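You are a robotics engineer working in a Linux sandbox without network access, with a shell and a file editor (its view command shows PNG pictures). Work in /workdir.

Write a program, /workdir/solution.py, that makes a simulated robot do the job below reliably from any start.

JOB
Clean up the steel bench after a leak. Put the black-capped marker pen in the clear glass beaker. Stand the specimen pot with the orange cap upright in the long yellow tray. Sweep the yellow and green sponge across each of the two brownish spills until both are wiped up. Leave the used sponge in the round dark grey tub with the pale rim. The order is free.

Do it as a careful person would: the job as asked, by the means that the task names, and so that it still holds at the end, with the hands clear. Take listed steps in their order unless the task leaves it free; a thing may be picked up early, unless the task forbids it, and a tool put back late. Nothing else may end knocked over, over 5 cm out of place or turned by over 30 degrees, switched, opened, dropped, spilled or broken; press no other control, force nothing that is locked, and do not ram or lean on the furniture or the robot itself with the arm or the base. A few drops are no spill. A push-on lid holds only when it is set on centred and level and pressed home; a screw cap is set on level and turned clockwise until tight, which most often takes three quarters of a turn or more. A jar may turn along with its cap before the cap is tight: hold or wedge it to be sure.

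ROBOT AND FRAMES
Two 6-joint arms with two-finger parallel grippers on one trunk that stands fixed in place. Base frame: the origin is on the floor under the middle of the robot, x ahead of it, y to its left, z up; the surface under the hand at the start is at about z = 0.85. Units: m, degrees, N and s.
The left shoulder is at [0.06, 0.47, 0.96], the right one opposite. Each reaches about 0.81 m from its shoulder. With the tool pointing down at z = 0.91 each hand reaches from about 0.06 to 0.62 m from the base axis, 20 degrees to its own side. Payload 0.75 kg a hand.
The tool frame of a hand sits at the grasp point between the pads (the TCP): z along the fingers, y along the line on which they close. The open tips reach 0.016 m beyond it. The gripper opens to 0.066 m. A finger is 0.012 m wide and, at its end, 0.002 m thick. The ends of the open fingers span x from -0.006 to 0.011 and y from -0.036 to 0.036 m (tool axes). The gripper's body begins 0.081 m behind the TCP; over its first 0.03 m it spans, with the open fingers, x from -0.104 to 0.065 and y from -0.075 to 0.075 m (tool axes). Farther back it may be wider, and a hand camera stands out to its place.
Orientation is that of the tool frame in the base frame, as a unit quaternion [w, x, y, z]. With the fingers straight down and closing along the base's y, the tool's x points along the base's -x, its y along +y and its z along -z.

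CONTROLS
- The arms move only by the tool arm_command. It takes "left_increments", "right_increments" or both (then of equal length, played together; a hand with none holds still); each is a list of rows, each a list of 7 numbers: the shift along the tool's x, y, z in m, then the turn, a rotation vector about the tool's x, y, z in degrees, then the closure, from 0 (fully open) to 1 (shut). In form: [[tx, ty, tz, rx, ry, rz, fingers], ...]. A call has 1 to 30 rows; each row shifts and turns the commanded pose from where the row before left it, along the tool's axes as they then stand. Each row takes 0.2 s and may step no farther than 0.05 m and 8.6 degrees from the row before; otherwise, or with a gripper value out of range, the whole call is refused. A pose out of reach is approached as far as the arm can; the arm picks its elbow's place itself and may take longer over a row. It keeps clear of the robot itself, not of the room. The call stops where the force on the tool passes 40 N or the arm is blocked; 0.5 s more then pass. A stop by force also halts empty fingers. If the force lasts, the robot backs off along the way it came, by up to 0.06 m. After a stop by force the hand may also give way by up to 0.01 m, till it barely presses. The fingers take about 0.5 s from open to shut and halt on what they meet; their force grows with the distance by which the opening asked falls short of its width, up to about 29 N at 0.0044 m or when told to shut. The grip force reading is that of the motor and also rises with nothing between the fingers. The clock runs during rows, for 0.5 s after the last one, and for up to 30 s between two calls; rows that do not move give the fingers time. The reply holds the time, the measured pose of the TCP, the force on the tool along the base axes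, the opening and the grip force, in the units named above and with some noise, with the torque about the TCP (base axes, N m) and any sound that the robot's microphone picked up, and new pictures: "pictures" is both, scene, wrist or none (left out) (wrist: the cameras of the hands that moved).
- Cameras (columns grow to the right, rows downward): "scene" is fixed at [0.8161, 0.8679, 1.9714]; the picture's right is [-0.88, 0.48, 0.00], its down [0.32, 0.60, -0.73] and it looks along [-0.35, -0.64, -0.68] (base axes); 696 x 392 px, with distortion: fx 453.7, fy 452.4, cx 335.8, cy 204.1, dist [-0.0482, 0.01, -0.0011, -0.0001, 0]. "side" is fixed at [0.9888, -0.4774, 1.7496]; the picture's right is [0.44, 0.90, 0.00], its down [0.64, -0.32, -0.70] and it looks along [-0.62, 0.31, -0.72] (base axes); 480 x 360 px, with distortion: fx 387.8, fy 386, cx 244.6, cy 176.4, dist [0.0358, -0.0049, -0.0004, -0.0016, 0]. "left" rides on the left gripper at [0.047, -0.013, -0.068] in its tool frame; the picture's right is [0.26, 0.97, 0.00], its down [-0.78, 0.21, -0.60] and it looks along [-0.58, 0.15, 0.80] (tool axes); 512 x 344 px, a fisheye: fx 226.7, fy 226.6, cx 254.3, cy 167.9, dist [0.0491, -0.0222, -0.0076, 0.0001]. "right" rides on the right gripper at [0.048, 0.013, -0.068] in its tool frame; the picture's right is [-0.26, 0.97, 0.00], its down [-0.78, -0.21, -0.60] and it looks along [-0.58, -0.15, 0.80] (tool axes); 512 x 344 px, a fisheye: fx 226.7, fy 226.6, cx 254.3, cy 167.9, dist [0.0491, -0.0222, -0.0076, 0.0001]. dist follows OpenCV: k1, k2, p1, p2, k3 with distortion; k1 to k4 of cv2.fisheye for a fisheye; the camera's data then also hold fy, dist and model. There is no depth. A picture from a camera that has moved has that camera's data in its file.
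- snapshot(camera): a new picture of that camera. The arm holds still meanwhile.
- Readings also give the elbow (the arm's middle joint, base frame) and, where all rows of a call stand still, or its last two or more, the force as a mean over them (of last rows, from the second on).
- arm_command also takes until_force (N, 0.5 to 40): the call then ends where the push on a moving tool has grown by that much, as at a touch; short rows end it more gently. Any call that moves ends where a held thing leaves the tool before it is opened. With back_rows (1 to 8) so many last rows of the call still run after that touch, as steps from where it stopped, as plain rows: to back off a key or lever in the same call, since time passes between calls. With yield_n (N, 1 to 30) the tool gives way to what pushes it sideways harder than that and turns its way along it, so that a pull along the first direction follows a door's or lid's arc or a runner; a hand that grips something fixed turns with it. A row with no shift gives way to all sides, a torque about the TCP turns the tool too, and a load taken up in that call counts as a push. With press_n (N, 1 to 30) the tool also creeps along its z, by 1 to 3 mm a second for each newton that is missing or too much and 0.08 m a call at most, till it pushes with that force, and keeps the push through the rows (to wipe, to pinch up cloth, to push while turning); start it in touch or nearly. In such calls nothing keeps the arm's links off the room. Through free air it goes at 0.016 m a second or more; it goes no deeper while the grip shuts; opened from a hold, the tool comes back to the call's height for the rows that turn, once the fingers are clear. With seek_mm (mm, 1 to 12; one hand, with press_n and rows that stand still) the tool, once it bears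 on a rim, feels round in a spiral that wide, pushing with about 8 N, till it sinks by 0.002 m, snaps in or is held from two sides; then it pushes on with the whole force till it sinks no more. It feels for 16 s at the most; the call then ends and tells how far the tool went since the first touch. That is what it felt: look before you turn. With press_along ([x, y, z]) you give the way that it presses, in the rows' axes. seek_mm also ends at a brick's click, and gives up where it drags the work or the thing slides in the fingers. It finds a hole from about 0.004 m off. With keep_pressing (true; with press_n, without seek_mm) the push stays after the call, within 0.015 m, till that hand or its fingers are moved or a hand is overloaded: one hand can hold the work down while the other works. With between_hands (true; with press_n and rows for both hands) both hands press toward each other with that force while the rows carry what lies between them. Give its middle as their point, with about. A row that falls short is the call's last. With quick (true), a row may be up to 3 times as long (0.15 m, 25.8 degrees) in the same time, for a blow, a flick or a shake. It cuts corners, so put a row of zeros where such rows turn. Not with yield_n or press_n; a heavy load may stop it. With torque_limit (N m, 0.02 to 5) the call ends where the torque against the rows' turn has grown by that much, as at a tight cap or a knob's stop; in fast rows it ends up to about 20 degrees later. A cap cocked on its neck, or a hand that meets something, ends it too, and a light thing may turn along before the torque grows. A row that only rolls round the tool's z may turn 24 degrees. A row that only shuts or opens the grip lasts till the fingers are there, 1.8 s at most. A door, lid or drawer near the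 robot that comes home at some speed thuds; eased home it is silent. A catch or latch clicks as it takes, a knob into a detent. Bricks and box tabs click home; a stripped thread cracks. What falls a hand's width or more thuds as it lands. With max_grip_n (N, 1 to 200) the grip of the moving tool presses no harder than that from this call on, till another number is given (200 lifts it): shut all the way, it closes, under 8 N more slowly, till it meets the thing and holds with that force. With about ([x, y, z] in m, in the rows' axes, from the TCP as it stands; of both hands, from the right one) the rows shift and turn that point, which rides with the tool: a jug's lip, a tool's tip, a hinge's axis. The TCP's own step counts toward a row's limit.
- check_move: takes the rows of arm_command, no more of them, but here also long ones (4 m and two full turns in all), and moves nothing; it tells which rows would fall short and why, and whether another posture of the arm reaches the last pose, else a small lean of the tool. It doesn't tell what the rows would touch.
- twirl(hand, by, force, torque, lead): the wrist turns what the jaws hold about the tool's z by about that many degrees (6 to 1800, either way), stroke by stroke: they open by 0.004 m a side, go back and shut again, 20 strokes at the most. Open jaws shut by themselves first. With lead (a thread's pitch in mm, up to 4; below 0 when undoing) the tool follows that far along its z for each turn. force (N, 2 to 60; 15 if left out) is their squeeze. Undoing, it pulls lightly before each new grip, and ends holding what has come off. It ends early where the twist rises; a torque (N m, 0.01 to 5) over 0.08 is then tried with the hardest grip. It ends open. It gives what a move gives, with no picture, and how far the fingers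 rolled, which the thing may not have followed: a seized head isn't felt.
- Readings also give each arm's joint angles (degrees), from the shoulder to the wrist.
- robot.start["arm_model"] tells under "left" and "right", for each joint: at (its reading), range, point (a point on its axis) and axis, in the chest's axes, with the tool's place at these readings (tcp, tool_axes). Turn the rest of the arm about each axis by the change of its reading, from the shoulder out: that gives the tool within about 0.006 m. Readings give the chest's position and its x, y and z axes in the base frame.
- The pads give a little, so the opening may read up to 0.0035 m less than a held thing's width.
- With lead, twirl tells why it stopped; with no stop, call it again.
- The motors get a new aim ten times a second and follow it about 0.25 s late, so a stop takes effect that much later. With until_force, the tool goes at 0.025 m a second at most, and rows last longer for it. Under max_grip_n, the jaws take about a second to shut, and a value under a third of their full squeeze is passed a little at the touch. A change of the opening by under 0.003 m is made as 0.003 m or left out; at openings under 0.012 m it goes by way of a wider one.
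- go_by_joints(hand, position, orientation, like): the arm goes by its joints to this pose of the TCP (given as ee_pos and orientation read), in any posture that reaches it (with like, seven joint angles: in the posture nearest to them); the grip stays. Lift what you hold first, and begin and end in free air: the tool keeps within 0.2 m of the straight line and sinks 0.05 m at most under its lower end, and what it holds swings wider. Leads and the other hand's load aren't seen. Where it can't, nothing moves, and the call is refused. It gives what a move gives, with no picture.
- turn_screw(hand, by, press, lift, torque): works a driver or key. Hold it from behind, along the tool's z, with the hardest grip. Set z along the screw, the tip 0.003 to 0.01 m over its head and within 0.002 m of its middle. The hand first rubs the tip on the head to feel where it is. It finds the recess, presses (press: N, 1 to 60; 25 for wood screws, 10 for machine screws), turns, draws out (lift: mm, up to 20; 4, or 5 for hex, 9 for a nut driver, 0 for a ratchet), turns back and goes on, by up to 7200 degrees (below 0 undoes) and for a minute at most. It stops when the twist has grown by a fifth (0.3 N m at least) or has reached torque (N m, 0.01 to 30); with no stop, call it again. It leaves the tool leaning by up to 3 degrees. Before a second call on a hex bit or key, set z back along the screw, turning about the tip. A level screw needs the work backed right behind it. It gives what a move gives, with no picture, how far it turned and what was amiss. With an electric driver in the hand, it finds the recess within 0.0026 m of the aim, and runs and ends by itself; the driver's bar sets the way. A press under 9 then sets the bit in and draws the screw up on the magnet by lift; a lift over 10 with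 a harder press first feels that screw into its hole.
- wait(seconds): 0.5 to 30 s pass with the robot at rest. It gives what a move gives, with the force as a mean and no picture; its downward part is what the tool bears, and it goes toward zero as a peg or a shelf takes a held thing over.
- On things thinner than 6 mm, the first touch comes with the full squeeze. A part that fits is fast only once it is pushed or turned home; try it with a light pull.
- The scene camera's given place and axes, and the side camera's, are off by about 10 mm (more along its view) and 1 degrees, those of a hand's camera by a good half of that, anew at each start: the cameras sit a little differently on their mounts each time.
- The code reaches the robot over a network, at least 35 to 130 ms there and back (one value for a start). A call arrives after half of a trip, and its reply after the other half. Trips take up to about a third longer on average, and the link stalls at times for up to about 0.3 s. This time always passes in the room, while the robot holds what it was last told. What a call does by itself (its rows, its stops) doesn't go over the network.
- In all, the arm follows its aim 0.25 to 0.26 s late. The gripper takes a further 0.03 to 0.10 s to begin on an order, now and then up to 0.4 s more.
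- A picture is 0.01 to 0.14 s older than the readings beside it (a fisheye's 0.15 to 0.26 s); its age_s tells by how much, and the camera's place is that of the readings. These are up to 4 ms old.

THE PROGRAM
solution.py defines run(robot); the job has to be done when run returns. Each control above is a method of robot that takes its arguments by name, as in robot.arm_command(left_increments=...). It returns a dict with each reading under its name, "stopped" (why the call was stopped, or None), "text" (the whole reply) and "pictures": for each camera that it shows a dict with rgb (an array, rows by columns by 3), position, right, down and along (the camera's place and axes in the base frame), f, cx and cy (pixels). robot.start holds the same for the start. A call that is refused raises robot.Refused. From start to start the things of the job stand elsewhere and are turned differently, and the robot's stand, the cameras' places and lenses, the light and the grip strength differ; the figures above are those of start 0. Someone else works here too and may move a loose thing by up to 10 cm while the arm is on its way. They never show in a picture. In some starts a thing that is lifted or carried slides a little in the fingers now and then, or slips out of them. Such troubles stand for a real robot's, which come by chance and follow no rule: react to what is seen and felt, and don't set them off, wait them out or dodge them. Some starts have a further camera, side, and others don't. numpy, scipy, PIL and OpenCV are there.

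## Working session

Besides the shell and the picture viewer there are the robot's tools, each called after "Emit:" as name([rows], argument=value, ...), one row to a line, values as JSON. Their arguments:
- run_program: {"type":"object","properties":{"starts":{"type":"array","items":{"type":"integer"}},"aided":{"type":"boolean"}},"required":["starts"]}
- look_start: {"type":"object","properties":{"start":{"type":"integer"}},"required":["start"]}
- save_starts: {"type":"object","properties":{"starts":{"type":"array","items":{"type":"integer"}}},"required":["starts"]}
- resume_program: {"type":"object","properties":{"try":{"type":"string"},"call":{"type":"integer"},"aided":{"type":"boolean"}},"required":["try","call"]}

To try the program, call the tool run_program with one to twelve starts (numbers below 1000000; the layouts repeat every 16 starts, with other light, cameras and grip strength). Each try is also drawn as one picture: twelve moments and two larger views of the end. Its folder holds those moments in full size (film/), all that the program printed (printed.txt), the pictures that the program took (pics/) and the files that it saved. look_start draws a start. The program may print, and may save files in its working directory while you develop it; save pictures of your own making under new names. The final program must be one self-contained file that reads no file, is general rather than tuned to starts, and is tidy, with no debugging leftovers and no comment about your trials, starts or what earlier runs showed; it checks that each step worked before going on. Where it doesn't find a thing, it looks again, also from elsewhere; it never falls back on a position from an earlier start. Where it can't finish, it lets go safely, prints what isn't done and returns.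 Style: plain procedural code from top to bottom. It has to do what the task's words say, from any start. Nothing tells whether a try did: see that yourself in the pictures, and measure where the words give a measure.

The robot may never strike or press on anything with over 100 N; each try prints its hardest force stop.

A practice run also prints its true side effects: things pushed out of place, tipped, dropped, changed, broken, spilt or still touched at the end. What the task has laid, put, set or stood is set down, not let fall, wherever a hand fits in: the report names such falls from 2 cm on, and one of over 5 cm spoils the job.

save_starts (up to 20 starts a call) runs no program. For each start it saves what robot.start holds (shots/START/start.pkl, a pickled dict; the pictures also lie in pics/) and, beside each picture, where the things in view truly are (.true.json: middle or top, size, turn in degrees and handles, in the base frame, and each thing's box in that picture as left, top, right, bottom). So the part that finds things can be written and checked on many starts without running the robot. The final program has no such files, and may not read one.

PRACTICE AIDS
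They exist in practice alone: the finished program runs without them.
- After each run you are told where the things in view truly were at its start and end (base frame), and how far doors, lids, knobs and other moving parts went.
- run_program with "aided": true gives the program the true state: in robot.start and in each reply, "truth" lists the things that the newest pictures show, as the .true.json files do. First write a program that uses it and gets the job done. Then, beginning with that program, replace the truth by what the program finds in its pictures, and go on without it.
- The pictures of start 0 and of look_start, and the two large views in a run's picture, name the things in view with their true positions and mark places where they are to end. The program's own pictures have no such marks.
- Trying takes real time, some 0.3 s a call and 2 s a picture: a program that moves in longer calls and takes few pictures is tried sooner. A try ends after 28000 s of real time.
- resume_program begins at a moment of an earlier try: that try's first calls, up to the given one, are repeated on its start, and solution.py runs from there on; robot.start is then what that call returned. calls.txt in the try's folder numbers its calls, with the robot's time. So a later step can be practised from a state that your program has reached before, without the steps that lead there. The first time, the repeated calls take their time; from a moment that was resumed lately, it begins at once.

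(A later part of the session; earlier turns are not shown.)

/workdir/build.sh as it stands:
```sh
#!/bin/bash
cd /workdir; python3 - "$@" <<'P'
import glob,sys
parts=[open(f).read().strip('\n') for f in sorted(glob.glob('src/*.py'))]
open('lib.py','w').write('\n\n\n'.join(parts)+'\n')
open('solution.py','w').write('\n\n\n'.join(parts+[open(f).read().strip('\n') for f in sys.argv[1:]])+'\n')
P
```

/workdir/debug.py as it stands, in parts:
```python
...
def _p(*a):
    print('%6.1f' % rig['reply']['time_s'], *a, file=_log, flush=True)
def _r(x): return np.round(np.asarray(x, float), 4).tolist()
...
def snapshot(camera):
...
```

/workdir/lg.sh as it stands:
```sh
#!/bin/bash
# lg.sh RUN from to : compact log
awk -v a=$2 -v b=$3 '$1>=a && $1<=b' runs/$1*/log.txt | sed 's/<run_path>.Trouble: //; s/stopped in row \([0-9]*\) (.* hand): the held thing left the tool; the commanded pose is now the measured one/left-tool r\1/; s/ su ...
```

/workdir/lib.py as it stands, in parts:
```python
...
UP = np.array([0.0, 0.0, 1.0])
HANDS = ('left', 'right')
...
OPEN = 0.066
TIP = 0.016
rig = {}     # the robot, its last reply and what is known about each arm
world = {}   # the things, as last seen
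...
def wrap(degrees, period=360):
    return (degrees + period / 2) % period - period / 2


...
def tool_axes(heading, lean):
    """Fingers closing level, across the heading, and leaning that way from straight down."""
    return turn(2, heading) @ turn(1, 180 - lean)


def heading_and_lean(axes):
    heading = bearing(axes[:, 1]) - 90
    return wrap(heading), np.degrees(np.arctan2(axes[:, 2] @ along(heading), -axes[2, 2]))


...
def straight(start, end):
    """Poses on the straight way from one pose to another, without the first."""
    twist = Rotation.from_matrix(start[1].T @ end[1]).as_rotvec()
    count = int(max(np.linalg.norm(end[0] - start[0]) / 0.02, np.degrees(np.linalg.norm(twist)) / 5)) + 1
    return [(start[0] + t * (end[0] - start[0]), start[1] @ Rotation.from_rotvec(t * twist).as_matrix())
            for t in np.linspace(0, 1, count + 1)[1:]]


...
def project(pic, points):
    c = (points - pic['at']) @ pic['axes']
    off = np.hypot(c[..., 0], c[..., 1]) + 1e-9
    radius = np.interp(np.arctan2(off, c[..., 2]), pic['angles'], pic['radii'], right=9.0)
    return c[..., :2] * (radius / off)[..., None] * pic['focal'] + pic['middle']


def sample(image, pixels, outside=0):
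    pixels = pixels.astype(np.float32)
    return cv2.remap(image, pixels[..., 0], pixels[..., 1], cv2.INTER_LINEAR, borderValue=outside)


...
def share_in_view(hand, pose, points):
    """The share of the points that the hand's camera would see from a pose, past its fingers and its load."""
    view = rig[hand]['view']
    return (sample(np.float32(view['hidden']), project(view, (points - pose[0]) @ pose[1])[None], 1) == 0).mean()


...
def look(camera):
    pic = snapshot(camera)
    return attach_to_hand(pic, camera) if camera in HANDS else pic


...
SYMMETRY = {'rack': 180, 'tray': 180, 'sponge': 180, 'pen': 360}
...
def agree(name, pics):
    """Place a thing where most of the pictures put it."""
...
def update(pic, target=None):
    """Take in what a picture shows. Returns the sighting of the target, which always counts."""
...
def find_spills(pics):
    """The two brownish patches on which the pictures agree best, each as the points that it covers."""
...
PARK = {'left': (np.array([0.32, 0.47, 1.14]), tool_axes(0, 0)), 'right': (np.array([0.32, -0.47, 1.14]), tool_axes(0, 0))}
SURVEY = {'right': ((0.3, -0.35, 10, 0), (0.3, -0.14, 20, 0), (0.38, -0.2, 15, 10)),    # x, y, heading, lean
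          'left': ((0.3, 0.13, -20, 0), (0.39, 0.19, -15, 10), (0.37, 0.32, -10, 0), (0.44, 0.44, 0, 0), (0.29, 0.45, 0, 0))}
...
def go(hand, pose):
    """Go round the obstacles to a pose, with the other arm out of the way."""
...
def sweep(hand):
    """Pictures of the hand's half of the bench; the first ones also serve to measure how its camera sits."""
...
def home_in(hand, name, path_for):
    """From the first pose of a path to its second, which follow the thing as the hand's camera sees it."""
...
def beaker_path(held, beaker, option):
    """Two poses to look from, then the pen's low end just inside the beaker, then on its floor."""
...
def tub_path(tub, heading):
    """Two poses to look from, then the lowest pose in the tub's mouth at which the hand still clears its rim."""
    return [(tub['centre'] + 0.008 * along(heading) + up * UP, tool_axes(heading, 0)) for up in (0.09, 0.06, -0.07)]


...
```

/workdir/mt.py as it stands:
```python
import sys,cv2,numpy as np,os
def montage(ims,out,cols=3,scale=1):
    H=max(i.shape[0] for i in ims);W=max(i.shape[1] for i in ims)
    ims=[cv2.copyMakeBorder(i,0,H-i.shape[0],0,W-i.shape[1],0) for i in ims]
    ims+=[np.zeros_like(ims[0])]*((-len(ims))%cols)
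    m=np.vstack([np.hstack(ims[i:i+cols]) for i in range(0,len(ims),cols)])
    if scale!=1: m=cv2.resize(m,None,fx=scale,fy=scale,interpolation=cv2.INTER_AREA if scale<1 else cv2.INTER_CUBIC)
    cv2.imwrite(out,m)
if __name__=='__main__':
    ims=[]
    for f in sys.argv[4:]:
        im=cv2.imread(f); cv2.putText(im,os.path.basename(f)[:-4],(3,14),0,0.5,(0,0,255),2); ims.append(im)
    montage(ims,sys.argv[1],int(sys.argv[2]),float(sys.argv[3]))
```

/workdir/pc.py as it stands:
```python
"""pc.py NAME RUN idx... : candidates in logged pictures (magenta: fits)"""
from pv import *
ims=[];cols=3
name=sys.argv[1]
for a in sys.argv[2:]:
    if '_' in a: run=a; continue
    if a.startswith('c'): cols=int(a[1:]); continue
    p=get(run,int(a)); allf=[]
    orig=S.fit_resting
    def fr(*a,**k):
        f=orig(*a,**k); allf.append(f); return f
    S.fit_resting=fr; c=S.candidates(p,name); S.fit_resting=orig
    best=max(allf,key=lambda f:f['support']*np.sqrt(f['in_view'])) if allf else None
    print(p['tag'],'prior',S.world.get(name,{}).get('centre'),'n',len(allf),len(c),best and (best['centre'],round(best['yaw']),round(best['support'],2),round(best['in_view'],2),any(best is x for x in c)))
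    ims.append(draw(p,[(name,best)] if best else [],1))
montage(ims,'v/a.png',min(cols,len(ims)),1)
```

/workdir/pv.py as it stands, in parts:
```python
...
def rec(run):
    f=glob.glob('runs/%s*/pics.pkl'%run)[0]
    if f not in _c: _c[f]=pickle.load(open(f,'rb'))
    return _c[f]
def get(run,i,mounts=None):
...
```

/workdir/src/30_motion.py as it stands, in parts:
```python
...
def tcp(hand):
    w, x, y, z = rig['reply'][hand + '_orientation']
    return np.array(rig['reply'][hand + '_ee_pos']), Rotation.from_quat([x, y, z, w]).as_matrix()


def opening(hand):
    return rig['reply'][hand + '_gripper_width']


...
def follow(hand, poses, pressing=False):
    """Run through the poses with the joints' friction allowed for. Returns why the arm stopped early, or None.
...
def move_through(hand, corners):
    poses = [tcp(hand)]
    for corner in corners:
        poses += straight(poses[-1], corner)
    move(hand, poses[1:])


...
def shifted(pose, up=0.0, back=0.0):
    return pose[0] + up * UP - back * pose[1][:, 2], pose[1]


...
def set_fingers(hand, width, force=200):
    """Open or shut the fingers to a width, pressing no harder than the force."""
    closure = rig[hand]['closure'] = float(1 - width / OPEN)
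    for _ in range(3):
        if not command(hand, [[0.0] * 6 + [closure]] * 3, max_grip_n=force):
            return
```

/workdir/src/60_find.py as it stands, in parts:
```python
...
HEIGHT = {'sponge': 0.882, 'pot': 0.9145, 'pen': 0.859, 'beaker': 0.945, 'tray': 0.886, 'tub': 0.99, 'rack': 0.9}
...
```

View /workdir/v/a.png

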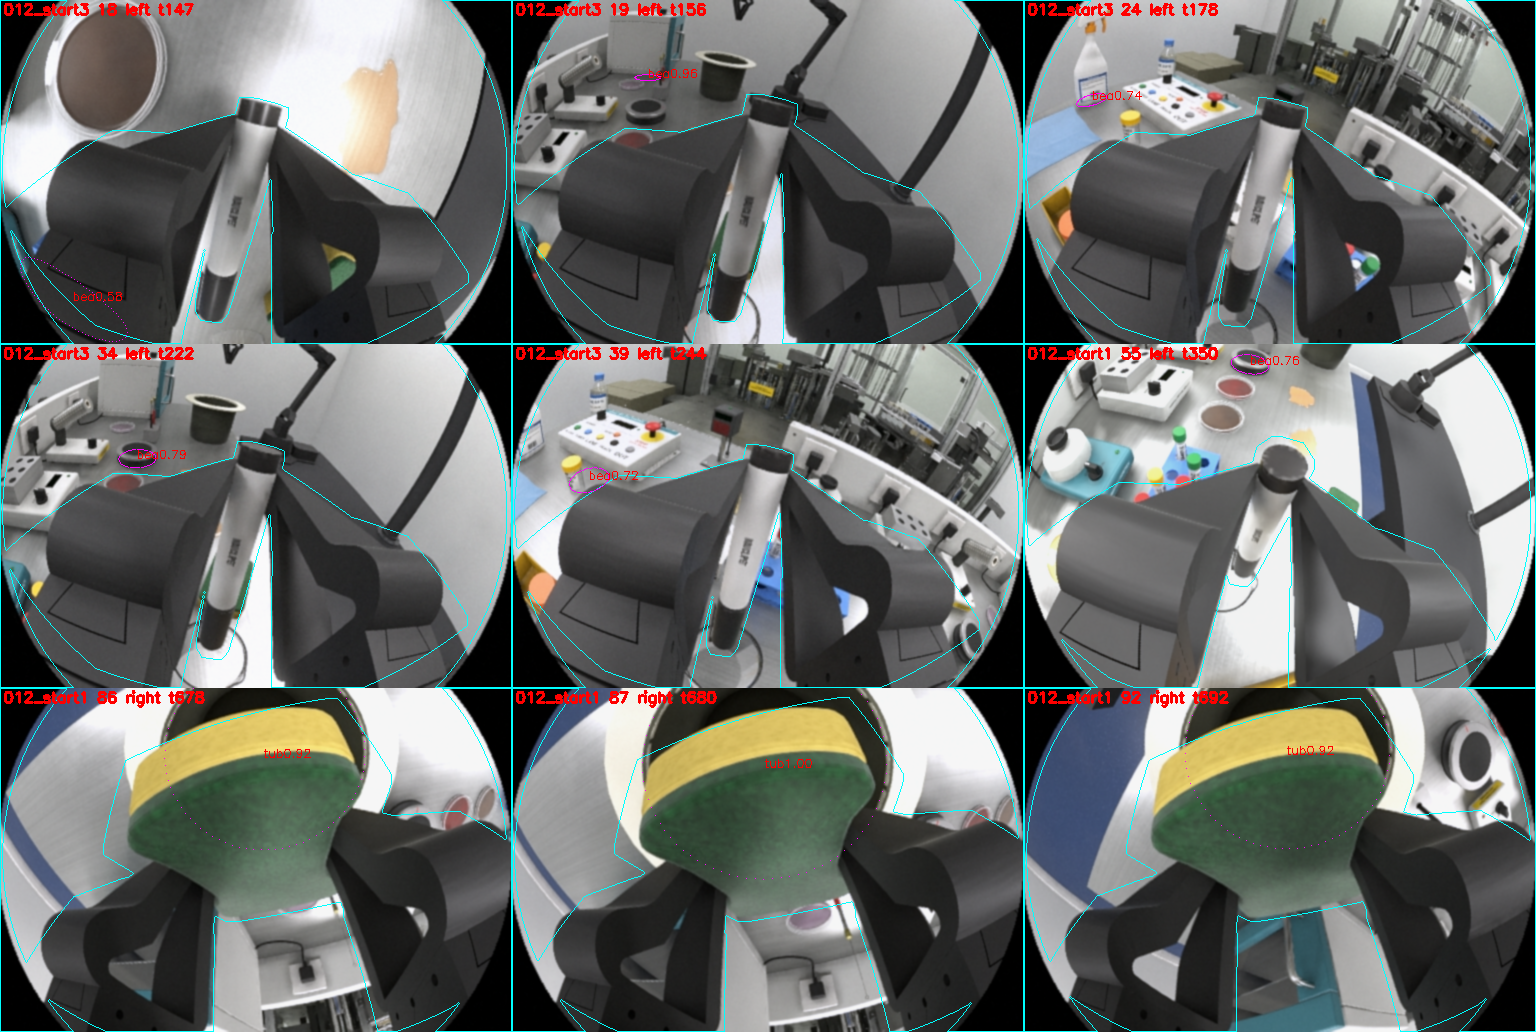

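```bash
cd /workdir; cat > t7.py <<'E'
from pv import *
for run,i,name,pts in (('011_',20,'beaker',S.BEAKER_RIM),('012_start3',19,'beaker',S.BEAKER_RIM),('012_start1',55,'beaker',S.BEAKER_RIM),('012_start1',86,'tub',S.TUB_MOUTH),('011_',32,'tub',S.TUB_MOUTH)):
    p=get(run,i); h=p['hand']; held=S.rig[h]['held']; t=S.world[name]
    base=S.beaker_path(held,t,dict(heading=0,tilt=8))[1] if name=='beaker' else S.tub_path(t,0)[1]
    lean=S.heading_and_lean(base[1])[1]; out=[]
    for dx in (-.08,-.04,0,.04,.08):
      for dy in (-.08,-.04,0,.04,.08):
        for dz in (0,.03,.06):
          for dl in (-30,-15,0,15,30):
            pose=base[0]+[dx,dy,dz],S.tool_axes(0,lean+dl)
            out.append((round(float(S.share_in_view(h,pose,t['centre']+pts)),2),dx,dy,dz,dl))
    print(run,i,round(lean),[o for o in out if not any(o[1:])])
    for lim in (0,15,30): print('   ',sorted([o for o in out if abs(o[4])<=lim],key=lambda o:-o[0]+np.linalg.norm(o[1:4]))[:4])
E
python3 t7.py
cat > t8b.py <<'E'
from pv import *
for run,idx in (('011_',[27,28,30,32]),('012_start1',[84,85,86,92]),('012_start2',[-8,-7,-6,-5])):
  for i in idx:
    p=get(run,i)
    if not p['hand'] or not S.rig[p['hand']]['held']: continue
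    h,s,v=cv2.split(cv2.cvtColor(p['rgb'],cv2.COLOR_RGB2HSV)); m=(h>25)&(h<70)&(s>0.3)&(v>100)&p['hidden']
    m=cv2.erode(np.uint8(m),np.ones((5,5)))>0
    print(run,i,np.percentile(h[m],[2,50,98]),np.percentile(s[m],[2,50,98]))
  p=get(run,1);h,s,v=cv2.split(cv2.cvtColor(p['rgb'],cv2.COLOR_RGB2HSV))
  sp=[r for r in rec(run) if r['world'].get('spills')][0]['world']['spills']
  for q in sp:
    px=S.project(p,np.c_[q.mean(0)+(q-q.mean(0))*.5,np.full(len(q),.85)])[None]
    print('  spill',np.percentile(S.sample(h,px),[10,50,90]),np.percentile(S.sample(s,px),[10,50,90]))
E
python3 t8b.py
```

```text
011_ 20 -82 [(0.45, 0, 0, 0, 0)]
    [(0.62, 0, -0.04, 0.06, 0), (0.5, 0, -0.04, 0.03, 0), (0.45, 0, 0, 0, 0), (0.45, 0, 0, 0.03, 0)]
    [(0.72, 0.04, -0.04, 0.06, -15), (0.62, 0, -0.04, 0.06, 0), (0.62, 0.08, 0.08, 0, 15), (0.57, -0.04, -0.04, 0.06, 15)]
    [(1.0, 0.08, 0.08, 0, 30), (1.0, 0.08, 0.08, 0.03, 30), (0.88, 0.08, 0.08, 0.06, 30), (0.72, 0.04, -0.04, 0.06, -15)]
012_start3 19 -97 [(0.25, 0, 0, 0, 0)]
    [(0.53, 0.04, -0.04, 0.06, 0), (0.42, 0.04, 0, 0.03, 0), (0.42, 0.04, 0, 0.06, 0), (0.45, 0.08, -0.04, 0.06, 0)]
    [(0.53, 0.04, -0.04, 0.06, 0), (0.42, 0.04, 0, 0.03, 0), (0.35, 0, 0, 0, 15), (0.38, 0, 0, 0.03, 15)]
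    [(0.53, 0.04, -0.04, 0.06, 0), (0.53, -0.08, -0.04, 0.06, 30), (0.45, -0.04, 0, 0, 30), (0.42, 0.04, 0, 0.03, 0)]
012_start1 55 -61 [(0.45, 0, 0, 0, 0)]
    [(0.9, -0.08, -0.04, 0.06, 0), (0.8, -0.04, -0.04, 0.06, 0), (0.7, -0.04, -0.04, 0.03, 0), (0.68, -0.08, 0, 0.03, 0)]
    [(1.0, 0.08, 0.08, 0, 15), (0.9, -0.08, -0.04, 0.06, 0), (0.85, -0.08, -0.04, 0.06, 15), (0.8, -0.04, -0.04, 0.06, 0)]
    [(1.0, 0.08, 0.04, 0, 30), (1.0, 0.08, -0.08, 0, 30), (1.0, 0.08, 0.08, 0, 15), (1.0, 0.08, 0.08, 0, 30)]
012_start1 86 0 [(0.17, 0, 0, 0, 0)]
    [(0.53, 0, 0.08, 0, 0), (0.45, 0, 0.08, 0.03, 0), (0.4, 0, 0.08, 0.06, 0), (0.38, -0.04, -0.08, 0.06, 0)]
    [(0.53, 0, 0.08, 0, 0), (0.47, 0.04, 0.08, 0, -15), (0.45, 0, 0.08, 0, 15), (0.45, 0, 0.08, 0.03, 0)]
    [(0.53, 0, 0.08, 0, 0), (0.53, 0.04, 0.08, 0, -30), (0.53, 0.08, 0.08, 0.03, -30), (0.47, 0.04, 0.08, 0, -15)]
011_ 32 0 [(0.25, 0, 0, 0, 0)]
    [(0.4, 0, 0.08, 0, 0), (0.42, -0.04, -0.08, 0.06, 0), (0.38, -0.04, -0.08, 0, 0), (0.38, -0.04, -0.08, 0.03, 0)]
    [(0.45, -0.08, -0.08, 0.06, 15), (0.4, 0, 0.08, 0, 0), (0.42, 0, -0.08, 0.06, -15), (0.42, -0.04, -0.08, 0.06, 0)]
    [(0.55, -0.08, -0.08, 0.03, 30), (0.47, -0.08, -0.08, 0, 30), (0.45, -0.08, -0.08, 0.06, 15), (0.4, 0, 0.08, 0, 0)]
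011_ 27 [46.3072 47.3794 48.5626] [0.5012 0.5545 0.5788]
011_ 28 [46.6817 47.4866 48.3749] [0.4902 0.5458 0.5691]
011_ 30 [46.3861 47.085  48.6063] [0.4969 0.5461 0.5675]
011_ 32 [46.1503 46.9752 49.6413] [0.4807 0.547  0.5672]
  spill [29.8944 32.2314 35.1269] [0.4096 0.428  0.4406]
  spill [31.7436 33.0908 34.3918] [0.4507 0.4654 0.4748]
012_start1 84 [46.9828 47.5479 48.8489] [0.4922 0.5415 0.5585]
012_start1 85 [45.2563 46.0106 47.4147] [0.5436 0.5719 0.5902]
012_start1 86 [46.617  47.1548 49.8403] [0.4855 0.541  0.5578]
012_start1 92 [46.6808 47.2823 48.5739] [0.4905 0.5401 0.5561]
  spill [28.9374 30.1248 30.6385] [0.2792 0.4247 0.4326]
  spill [29.6482 30.1041 30.7343] [0.3584 0.3975 0.4335]
012_start2 -8 [46.1224 46.8402 47.5599] [0.5104 0.5482 0.5658]
012_start2 -7 [46.2587 47.0091 47.8017] [0.5127 0.554  0.5734]
012_start2 -6 [46.1424 46.9496 55.451 ] [0.4662 0.54   0.5579]
012_start2 -5 [46.001  46.7197 47.4321] [0.5069 0.5463 0.5639]
  spill [28.9378 30.1092 31.2658] [0.3845 0.4463 0.4539]
  spill [28.7499 30.2381 33.6558] [0.3544 0.3952 0.4255]
```

```bash
cd /workdir; ./lg.sh 012_start2 225 330 | grep -vE ' go |fingers'; ./lg.sh 012_start3 270 306 | grep -vE ' go |fingers';  ./lg.sh 012_start4 238 320 | grep -vE ' go |fingers|array'; ./lg.sh 012_start1 404 545 | grep -vE ' go |fingers|array'
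```

```text
 236.8 chose {'turn': 0,'lean': 36,'shift': 0,'side': 1,'cost': 1.066} cost 1.6
 237.8 update sponge [0.389,0.208,0.884] yaw 62 sup 1.00 view 1.00 tcp [0.366,0.148,0.957] hl [61,36] (p33)
 241.7 update sponge [0.385,0.207,0.883] yaw 61 sup 1.00 view 0.66 tcp [0.380,0.213,0.915] hl [62,37] (p34)
 246.2 update sponge [0.386,0.207,0.883] yaw 61 sup 0.98 view 0.68 tcp [0.375,0.211,0.914] hl [61,37] (p35)
 251.3 update sponge None tcp [0.394,0.202,0.875] hl [61,36] (p36)
 251.3 TROUBLE a finger caught on the sponge
 253.8 PICK left sponge [0.386,0.207,0.883] yaw 61 sup 0.98 view 0.68 1.1
 257.5 chose {'turn': 0,'lean': 36,'shift': 0,'side': 1,'cost': 1.066} cost 1.1
 258.6 update sponge [0.396,0.203,0.884] yaw 63 sup 1.00 view 1.00 tcp [0.361,0.147,0.962] hl [61,36] (p37)
 262.8 update sponge [0.392,0.202,0.883] yaw 62 sup 0.98 view 0.69 tcp [0.387,0.207,0.915] hl [63,36] (p38)
 265.0 update sponge [0.392,0.202,0.883] yaw 62 sup 0.98 view 0.68 tcp [0.381,0.206,0.913] hl [62,37] (p39)
 270.4 update sponge None tcp [0.399,0.198,0.873] hl [62,37] (p40)
 270.4 TROUBLE a finger caught on the sponge
 272.9 PICK left sponge [0.392,0.202,0.883] yaw 62 sup 0.98 view 0.68 1.5
 276.4 chose {'turn': 0,'lean': 36,'shift': 0,'side': 1,'cost': 1.066} cost 1.5
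 277.4 update sponge [0.402,0.200,0.884] yaw 64 sup 1.00 view 1.00 tcp [0.369,0.134,0.965] hl [62,36] (p41)
 280.8 update sponge [0.398,0.198,0.883] yaw 64 sup 0.96 view 0.69 tcp [0.392,0.202,0.912] hl [64,37] (p42)
 283.1 update sponge [0.398,0.198,0.883] yaw 64 sup 1.00 view 0.69 tcp [0.388,0.201,0.914] hl [64,36] (p43)
 288.2 update sponge None tcp [0.406,0.194,0.875] hl [64,36] (p44)
 288.2 TROUBLE a finger caught on the sponge
 290.7 PICK left sponge [0.398,0.198,0.883] yaw 64 sup 1.00 view 0.69 2.1
 294.3 chose {'turn': 0,'lean': 36,'shift': 0,'side': 1,'cost': 1.066} cost 2.1
 295.4 update sponge [0.407,0.195,0.883] yaw 65 sup 1.00 view 1.00 tcp [0.376,0.139,0.964] hl [64,36] (p45)
 299.7 update sponge [0.404,0.194,0.883] yaw 65 sup 1.00 view 0.68 tcp [0.398,0.198,0.914] hl [65,37] (p46)
 304.8 update sponge None tcp [0.412,0.192,0.875] hl [65,36] (p47)
 304.8 TROUBLE a finger caught on the sponge
 307.4 PICK left sponge [0.404,0.194,0.883] yaw 65 sup 1.00 view 0.68 3.0
 311.0 chose {'turn': 0,'lean': 20,'shift': 0,'side': 1,'cost': 0.0} cost 3.0
 312.0 update sponge [0.413,0.194,0.882] yaw 65 sup 1.00 view 1.00 tcp [0.394,0.157,0.983] hl [65,20] (p48)
 315.6 update sponge [0.409,0.192,0.883] yaw 65 sup 1.00 view 0.71 tcp [0.404,0.199,0.915] hl [66,20] (p49)
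 318.4 update sponge [0.409,0.192,0.883] yaw 65 sup 1.00 view 0.74 tcp [0.400,0.198,0.914] hl [65,21] (p50)
 324.3 update sponge [0.416,0.187,0.883] yaw 67 sup 1.00 view 0.71 tcp [0.418,0.189,0.875] hl [65,20] (p51)
 330.0 PUT left 1 [0.375,-0.06,0.882] yaw 87 (p52)
 330.0 route room 0.009 n 48 0.5s
 330.0 route room 0.009 n 48 0.4s
 270.7 update beaker [0.376,0.279,0.953] yaw 0 sup 0.84 view 1.00 tcp [0.315,0.266,1.045] hl [-165,-88] (p41)
 270.7 confirmed beaker True
 270.7 END put_pen_in_beaker True cpu 18 real 510
 270.7 STEP wipe_spills
 270.7 PICK left sponge [0.329,0.151,0.882] yaw 67 1.1
 286.5 chose {'turn': 0,'lean': 36,'shift': 0,'side': -1,'cost': 1.066} cost 1.1
 287.6 update sponge [0.334,0.157,0.885] yaw 67 sup 1.00 view 1.00 tcp [0.295,0.095,0.959] hl [67,36] (p42)
 292.4 update sponge [0.331,0.156,0.883] yaw 67 sup 1.00 view 0.72 tcp [0.343,0.153,0.916] hl [68,37] (p43)
 297.5 update sponge None tcp [0.323,0.159,0.875] hl [67,36] (p44)
 297.5 TROUBLE a finger caught on the sponge
 300.0 PICK left sponge [0.331,0.156,0.883] yaw 67 sup 1.00 view 0.72 1.1
 304.1 chose {'turn': 0,'lean': 36,'shift': 0,'side': -1,'cost': 1.066} cost 1.1
 305.2 update sponge None tcp [0.298,0.099,0.961] hl [67,37] (p45)
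 305.2 TROUBLE the sponge is not where it was
 238.2 update beaker [0.559,0.260,0.948] yaw 0 sup 0.79 view 1.00 tcp [0.546,0.315,1.095] hl [106,-53] (p27)
 238.2 confirmed beaker True
 238.2 END put_pen_in_beaker True cpu 18 real 459
 238.2 STEP wipe_spills
 238.2 PICK left sponge [0.424,0.077,0.882] yaw 141 0.6
 251.0 chose {'turn': 180,'lean': 20,'shift': 0,'side': -1,'cost': 0.0} cost 0.6
 252.1 update sponge [0.422,0.083,0.881] yaw 141 sup 1.00 view 1.00 tcp [0.399,0.108,0.977] hl [-40,20] (p28)
 256.1 update sponge [0.424,0.086,0.881] yaw 142 sup 0.99 view 1.00 tcp [0.416,0.075,0.913] hl [-39,21] (p29)
 261.7 update sponge [0.432,0.093,0.883] yaw 140 sup 0.99 view 0.86 tcp [0.429,0.094,0.873] hl [-39,20] (p30)
 267.7 PUT left 1 [0.416,-0,0.882] yaw 88 (p31)
 277.5 lower True at [0.416,0.001,0.872] goal [0.416,0.003,0.846] F [4.3,-4,10.5]
 282.4 PICK right sponge [0.416,-0.001,0.882] yaw -92 12.6
 296.0 chose {'turn': 180,'lean': 20,'shift': 0,'side': 1,'cost': 0.0} cost 12.6
 297.1 update sponge [0.400,0.015,0.890] yaw -103 sup 1.00 view 0.90 tcp [0.426,-0.038,0.971] hl [88,20] (p32)
 303.3 update sponge [0.399,0.007,0.879] yaw -104 sup 1.00 view 0.70 tcp [0.390,0.018,0.922] hl [77,21] (p33)
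 306.8 update sponge [0.401,0.006,0.879] yaw -104 sup 1.00 view 0.80 tcp [0.389,0.010,0.912] hl [76,21] (p34)
 312.6 update sponge None tcp [0.411,0.002,0.873] hl [76,20] (p35)
 312.6 TROUBLE a finger caught on the sponge
 315.5 PICK right sponge [0.401,0.006,0.879] yaw -104 sup 1.00 view 0.80 12.6
 318.4 chose {'turn': 180,'lean': 20,'shift': 0,'side': -1,'cost': 0.0} cost 12.6
 319.5 update sponge None tcp [0.386,-0.030,0.979] hl [76,20] (p36)
 319.5 TROUBLE the sponge is not where it was
 404.5 update beaker [0.544,0.330,0.939] yaw 0 sup 0.82 view 1.00 tcp [0.518,0.383,1.082] hl [121,-57] (p62)
 404.5 confirmed beaker True
 404.5 END put_pen_in_beaker True cpu 17 real 796
 404.5 STEP wipe_spills
 404.5 PICK left sponge [0.377,0.162,0.882] yaw 69 0.0
 413.3 chose {'turn': 0,'lean': 20,'shift': 0,'side': -1,'cost': 0.0} cost 0.0
 414.4 update sponge [0.384,0.167,0.883] yaw 69 sup 1.00 view 1.00 tcp [0.352,0.128,0.978] hl [68,20] (p63)
 418.5 update sponge [0.380,0.168,0.883] yaw 69 sup 1.00 view 0.89 tcp [0.395,0.164,0.915] hl [70,20] (p64)
 421.1 update sponge [0.381,0.168,0.883] yaw 70 sup 1.00 view 0.90 tcp [0.391,0.164,0.914] hl [70,21] (p65)
 426.8 update sponge [0.371,0.168,0.884] yaw 70 sup 1.00 view 0.85 tcp [0.372,0.171,0.878] hl [70,20] (p66)
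 430.8 PUT left 1 [0.377,0.06,0.882] yaw 59 (p67)
 445.6 lower True at [0.375,0.055,0.872] goal [0.375,0.057,0.851] F [-14.8,13,5.3]
 449.4 PICK right sponge [0.377,0.057,0.878] yaw -121 0.6
 460.6 chose {'turn': 180,'lean': 28,'shift': 0,'side': -1,'cost': 0.533} cost 0.6
 461.6 update sponge [0.394,0.146,0.877] yaw -97 sup 1.00 view 1.00 tcp [0.342,0.017,0.962] hl [59,27] (p68)
 461.6 TROUBLE the sponge has been moved
 463.6 PICK left sponge [0.394,0.146,0.877] yaw -97 sup 1.00 view 1.00 0.0
 475.2 chose {'turn': 0,'lean': 20,'shift': 0,'side': -1,'cost': 0.0} cost 0.0
 476.3 update sponge [0.390,0.144,0.877] yaw -101 sup 1.00 view 1.00 tcp [0.408,0.182,0.974] hl [-96,20] (p69)
 480.4 update sponge [0.390,0.140,0.881] yaw -101 sup 0.99 view 1.00 tcp [0.380,0.145,0.908] hl [-101,20] (p70)
 485.8 update sponge [0.400,0.141,0.881] yaw -99 sup 1.00 view 0.86 tcp [0.399,0.137,0.876] hl [-101,20] (p71)
 490.1 PUT left 1 [0.377,0.06,0.882] yaw 59 (p72)
 498.6 lower True at [0.374,0.054,0.874] goal [0.374,0.055,0.850] F [2.7,-3.1,9.5]
 502.5 PICK right sponge [0.377,0.058,0.880] yaw -121 0.6
 513.7 chose {'turn': 180,'lean': 28,'shift': 0,'side': -1,'cost': 0.533} cost 0.6
 514.7 update sponge [0.429,0.169,0.877] yaw -102 sup 1.00 view 1.00 tcp [0.341,0.018,0.966] hl [59,28] (p73)
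 514.7 TROUBLE the sponge has been moved
 516.7 PICK left sponge [0.429,0.169,0.877] yaw -102 sup 1.00 view 1.00 0.3
 531.0 chose {'turn': 0,'lean': 20,'shift': 0,'side': -1,'cost': 0.0} cost 0.3
 532.1 update sponge [0.424,0.165,0.877] yaw -106 sup 1.00 view 1.00 tcp [0.446,0.201,0.973] hl [-102,20] (p74)
 537.4 update sponge [0.424,0.162,0.881] yaw -107 sup 0.99 view 1.00 tcp [0.415,0.168,0.908] hl [-107,21] (p75)
 542.9 update sponge [0.434,0.160,0.881] yaw -104 sup 1.00 view 0.86 tcp [0.433,0.158,0.875] hl [-107,20] (p76)
```

```bash
cd /workdir; python3 pc.py sponge 012_start2 36 012_start3 44 45 012_start4 31 32 34 35 36 012_start1 68
```

```text
012_start2 36 left t251 prior [0.3864 0.2072 0.8837] n 1 0 (array([0.3922, 0.2031, 0.8835]), 62, np.float64(0.56), np.float64(0.85), False)
012_start3 44 left t298 prior [0.3319 0.1562 0.8834] n 1 0 (array([0.3319, 0.1562, 0.882 ]), 67, 0.0, np.float64(0.84), False)
012_start3 45 left t305 prior [0.3319 0.1562 0.8834] n 1 0 (array([0.3083, 0.1417, 0.8822]), 72, np.float64(0.18), np.float64(1.0), False)
012_start4 31 left t268 prior [0.4321 0.093  0.8835] n 1 0 (array([0.4321, 0.093 , 0.882 ]), 140, 0.0, np.float64(0.22), False)
012_start4 32 right t297 prior [ 0.4168 -0.0014  0.8827] n 2 2 (array([0.4009, 0.0154, 0.8901]), 77, np.float64(1.0), np.float64(0.9), True)
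012_start4 34 right t307 prior [0.3998 0.0079 0.8792] n 2 2 (array([0.4016, 0.006 , 0.8799]), 76, np.float64(1.0), np.float64(0.8), True)
012_start4 35 right t313 prior [0.4016 0.006  0.8799] n 1 0 (array([0.3933, 0.0006, 0.8816]), -73, np.float64(0.28), np.float64(0.59), False)
012_start4 36 right t320 prior [0.4016 0.006  0.8799] n 1 0 (array([0.4085, 0.0211, 0.8858]), -112, np.float64(0.29), np.float64(1.0), False)
012_start1 68 right t462 prior [0.3772 0.0573 0.8783] n 2 1 (array([0.3941, 0.146 , 0.8778]), 83, np.float64(1.0), np.float64(1.0), True)
```

View /workdir/v/a.png

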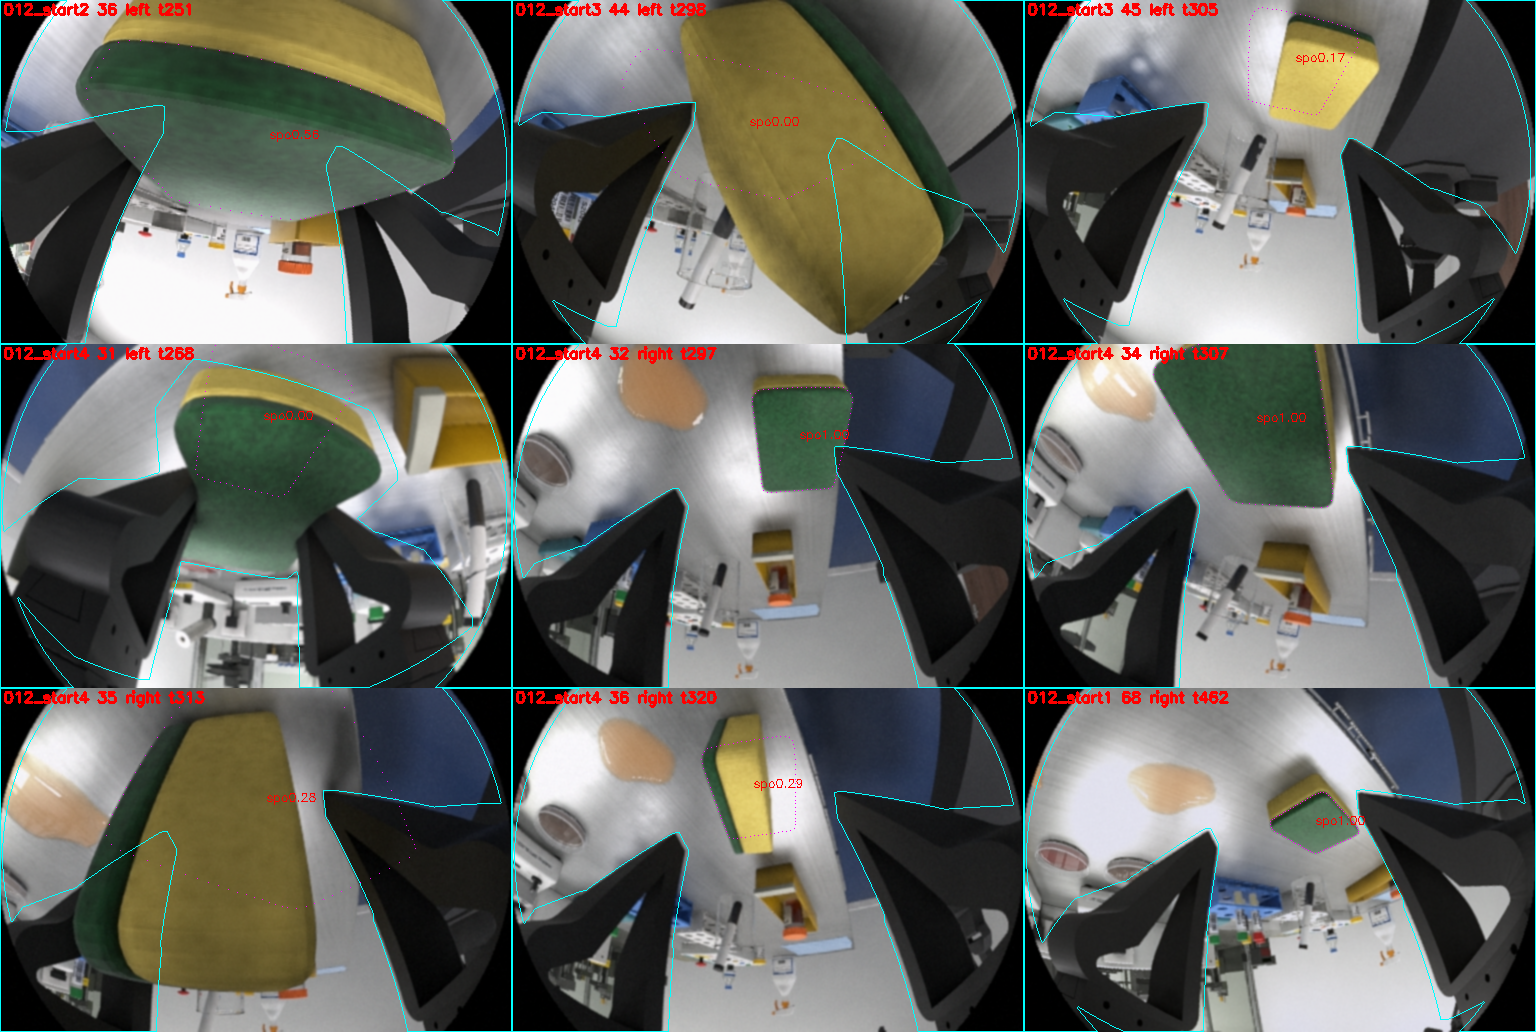

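```bash
cd /workdir; cat > expbase.py <<'E'
NAMES={'sponge':'sponge','pot':'specimen pot','pen':'marker pen','beaker':'lab beaker','tray':'drip tray','tub':'waste tub'}
def setup(robot, hands=HANDS):
    rig.update(robot=robot, reply=robot.start, shunned=[], chosen=PARK['left'], surveys=0)
    for hand in HANDS:
        rig[hand] = {'lag': np.array([0, -0.3, -0.2, 0, -0.4, 0]), 'closure': 0.0, 'held': None, 'mount': (np.zeros(3), np.eye(3)), 'measured': False}
    world.clear(); world.update(spills=[], wiped=0)
    for t in robot.start['truth']: _T[t['name']] = t
    for n, tn in NAMES.items():
        t = _T[tn]; c = t.get('centre') or t['top']
        world[n] = {'centre': np.r_[c[:2], HEIGHT[n]], 'yaw': t.get('yaw', 0.0) * (n in SYMMETRY), 'doubt': 0.01}
    world['rack'] = {'centre': np.r_[world['pot']['centre'][:2] + [0.28, 0.3], 0.9], 'yaw': 90, 'doubt': 0.001}
    world['front'] = world['pot']['centre'][0] + 0.02
    pics = []
    for h in hands:
        SURVEY[h] = SURVEY[h][:3 if h == 'right' else 2]
        pics += sweep(h)
    agree('sponge', pics)
    world['spills'] = find_spills(pics)
    return pics
def truth(name):
    r = rig['robot'].snapshot(camera='scene')
    return [(t.get('centre'), t.get('yaw')) for t in r['truth'] if t['name'] == NAMES[name]]
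def state(h): return 'tcp %s w %.4f g %.1f F %s' % (_r(tcp(h)[0]), opening(h), rig['reply'][h + '_grasp_force'], rig['reply'][h + '_contact_force'])
def run(robot):
    try: experiment(robot)
    finally: pickle.dump(_pics, open('pics.pkl', 'wb'))
E
cat > exp.py <<'E'
def experiment(robot):
    h = 'right'
    setup(robot, [h])
    for width, depth, shut, lean in ((0.05, 0.022, 0.014, 10), (0.05, 0.022, 0.0, 10), (0.056, 0.024, 0.022, 10), (0.042, 0.022, 0.0, 10), (0.05, 0.016, 0.0, 10), (0.05, 0.022, 0.0, 28)):
        _p('VARIANT', width, depth, shut, lean)
        set_fingers(h, width)
        def path_for(t):
            heading = min([t['yaw'], t['yaw'] + 180], key=lambda a: abs(wrap(a - 60)))
            axes = tool_axes(heading, lean)
            hold = (t['centre'] - depth * UP - TIP * axes[:, 2], axes)
            return [shifted(hold, back=0.1), shifted(hold, up=depth + 0.008), hold]
        go(h, path_for(world['sponge'])[0])
        path = home_in(h, 'sponge', path_for)
        for _ in range(3): follow(h, straight(tcp(h), path[2]), True)
        _p('  down', state(h), 'goal', _r(path[2][0]))
        look(h)
        set_fingers(h, shut)
        look(h)
        low = tcp(h)
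        for _ in range(4):
            if not follow(h, straight(tcp(h), shifted(low, up=0.06))): break
        _p('  up', state(h), truth('sponge'))
        rig['reply'] = robot.wait(seconds=8)
        look(h)
        _p('  waited', state(h), truth('sponge'))
        for _ in range(4):
            if not follow(h, straight(tcp(h), shifted(low, up=0.004))): break
        set_fingers(h, OPEN)
        move_through(h, [shifted(tcp(h), up=0.09)])
        _p('  released', truth('sponge'))
        if not update(look(h), 'sponge'): break
E
./build.sh debug.py expbase.py exp.py
```

```text
(no output)
```

Emit:
run_program(starts=[0], aided=true)

```text
start 0: the program crashed; ended at 16 s after 11 calls; force stops 0; side effects: sponge was laid on the spill, not wiped over it; picture: runs/013_start0/film.png
truly, at the start (base frame, m): marker pen middle [0.412, 0.147, 0.859], turned 177.0 degrees; lab beaker middle [0.447, 0.298, 0.897], turned 23.0 degrees; specimen pot middle [0.305, -0.13, 0.884], turned 90.0 degrees; drip tray top [0.296, 0.364, 0.854], turned -81.0 degrees; sponge middle [0.322, 0.069, 0.866]; waste tub middle [0.393, -0.514, 0.92], turned -9.0 degrees; pot cap middle [0.305, -0.13, 0.915], turned 90.0 degrees; tube cap middle [0.567, 0.152, 0.948], turned -99.0 degrees; tube cap middle [0.567, 0.188, 0.948], turned -110.0 degrees; tube cap middle [0.603, 0.116, 0.948], turned -66.0 degrees; yellow drip tray middle [0.296, 0.366, 0.871], turned -81.0 degrees; sample tube middle [0.567, 0.152, 0.903], turned -99.0 degrees; tube cap middle [0.603, 0.188, 0.948], turned -77.0 degrees; sample tube middle [0.567, 0.188, 0.903], turned -110.0 degrees; tube cap middle [0.603, 0.224, 0.948], turned -88.0 degrees; sample tube middle [0.603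, 0.116, 0.903], turned -66.0 degrees
truly, at the end (base frame, m): marker pen middle [0.412, 0.147, 0.859], turned 177.0 degrees; lab beaker middle [0.447, 0.298, 0.897], turned 23.0 degrees; specimen pot middle [0.305, -0.13, 0.884], turned 90.0 degrees; drip tray top [0.296, 0.364, 0.854], turned -81.0 degrees; sponge middle [0.322, 0.069, 0.866]; waste tub middle [0.393, -0.514, 0.92], turned -9.0 degrees; pot cap middle [0.305, -0.13, 0.915], turned 90.0 degrees; yellow drip tray middle [0.296, 0.366, 0.871], turned -81.0 degrees; turntable disc middle [0.59, -0.29, 0.877], turned to 0.0 degrees (shut 0.0, open 360.0); petri dish lid middle [0.59, -0.15, 0.861], turned -90.0 degrees; blood agar dish middle [0.59, -0.15, 0.857], turned -90.0 degrees; plate turntable middle [0.59, -0.29, 0.86], turned -90.0 degrees; wire loop middle [0.582, -0.428, 0.96], turned 90.0 degrees; pot cap middle [0.57, 0.63, 0.915], turned -85.0 degrees; petri dish lid middle [0.585, -0.035, 0.861], turned -65.0 degrees; chocolate agar dish middle [0.585, -0.035, 0.857], turned -65.0 degrees
truly, parts that move: turntable disc turns from 0 (shut) to 360 (open) degrees: 0 at the start, 0 to 0 on the way, 0 at the end
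Traceback (most recent call last):
  File "solution.py", line 1629, in run
    try: experiment(robot)
         ~~~~~~~~~~^^^^^^^
  File "solution.py", line 1644, in experiment
    go(h, path_for(world['sponge'])[0])
    ~~^^^^^^^^^^^^^^^^^^^^^^^^^^^^^^^^^
  File "solution.py", line 1564, in g
    t = time.process_time(); r = f(*a, **k)
                                 ~^^^^^^^^^
  File "solution.py", line 901, in go
    raise Trouble('no clear way for the %s hand' % hand)
<run_path>.Trouble: no clear way for the right hand
```

```bash
cd /workdir; sed -i "s/h = 'right'/h = 'left'/; s/abs(wrap(a - 60))/abs(wrap(a + 60))/" exp.py; ./build.sh debug.py expbase.py exp.py
```

```text
(no output)
```

Emit:
run_program(starts=[0], aided=true)

```text
start 0: the program ran to its end; ended at 262 s after 187 calls; force stops 0; side effects: sponge was laid on the spill, not wiped over it; picture: runs/014_start0/film.png
truly, at the start (base frame, m): marker pen middle [0.412, 0.147, 0.859], turned 177.0 degrees; lab beaker middle [0.447, 0.298, 0.897], turned 23.0 degrees; specimen pot middle [0.305, -0.13, 0.884], turned 90.0 degrees; drip tray top [0.296, 0.364, 0.854], turned -81.0 degrees; sponge middle [0.322, 0.069, 0.866]; waste tub middle [0.393, -0.514, 0.92], turned -9.0 degrees; pot cap middle [0.305, -0.13, 0.915], turned 90.0 degrees; tube cap middle [0.567, 0.152, 0.948], turned -99.0 degrees; tube cap middle [0.567, 0.188, 0.948], turned -110.0 degrees; tube cap middle [0.603, 0.116, 0.948], turned -66.0 degrees; yellow drip tray middle [0.296, 0.366, 0.871], turned -81.0 degrees; sample tube middle [0.567, 0.152, 0.903], turned -99.0 degrees; tube cap middle [0.603, 0.188, 0.948], turned -77.0 degrees; sample tube middle [0.567, 0.188, 0.903], turned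 -110.0 degrees; tube cap middle [0.603, 0.224, 0.948], turned -88.0 degrees; sample tube middle [0.603, 0.116, 0.903], turned -66.0 degrees
truly, at the end (base frame, m): marker pen middle [0.412, 0.147, 0.859], turned 177.0 degrees; lab beaker middle [0.447, 0.298, 0.897], turned 23.0 degrees; specimen pot middle [0.305, -0.13, 0.884], turned 90.0 degrees; drip tray top [0.296, 0.364, 0.854], turned -81.0 degrees; sponge middle [0.271, 0.054, 0.866]; waste tub middle [0.393, -0.514, 0.92], turned -9.0 degrees; pot cap middle [0.305, -0.13, 0.915], turned 90.0 degrees; tube cap middle [0.567, 0.152, 0.948], turned -99.0 degrees; sample tube middle [0.567, 0.152, 0.903], turned -99.0 degrees; tube cap middle [0.567, 0.188, 0.948], turned -110.0 degrees; sample tube middle [0.567, 0.188, 0.903], turned -110.0 degrees; tube cap middle [0.603, 0.116, 0.948], turned -66.0 degrees; sample tube middle [0.603, 0.116, 0.903], turned -66.0 degrees; blue tube rack middle [0.585, 0.17, 0.875], turned -90.0 degrees; petri dish lid middle [0.585, -0.035, 0.861], turned -65.0 degrees; yellow drip tray middle [0.296, 0.366, 0.871], turned -81.0 degrees
truly, parts that move: incubator switch turns from 0 (shut) to 90 (open) degrees: 0 at the start, 0 to 0 on the way, 0 at the end
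```

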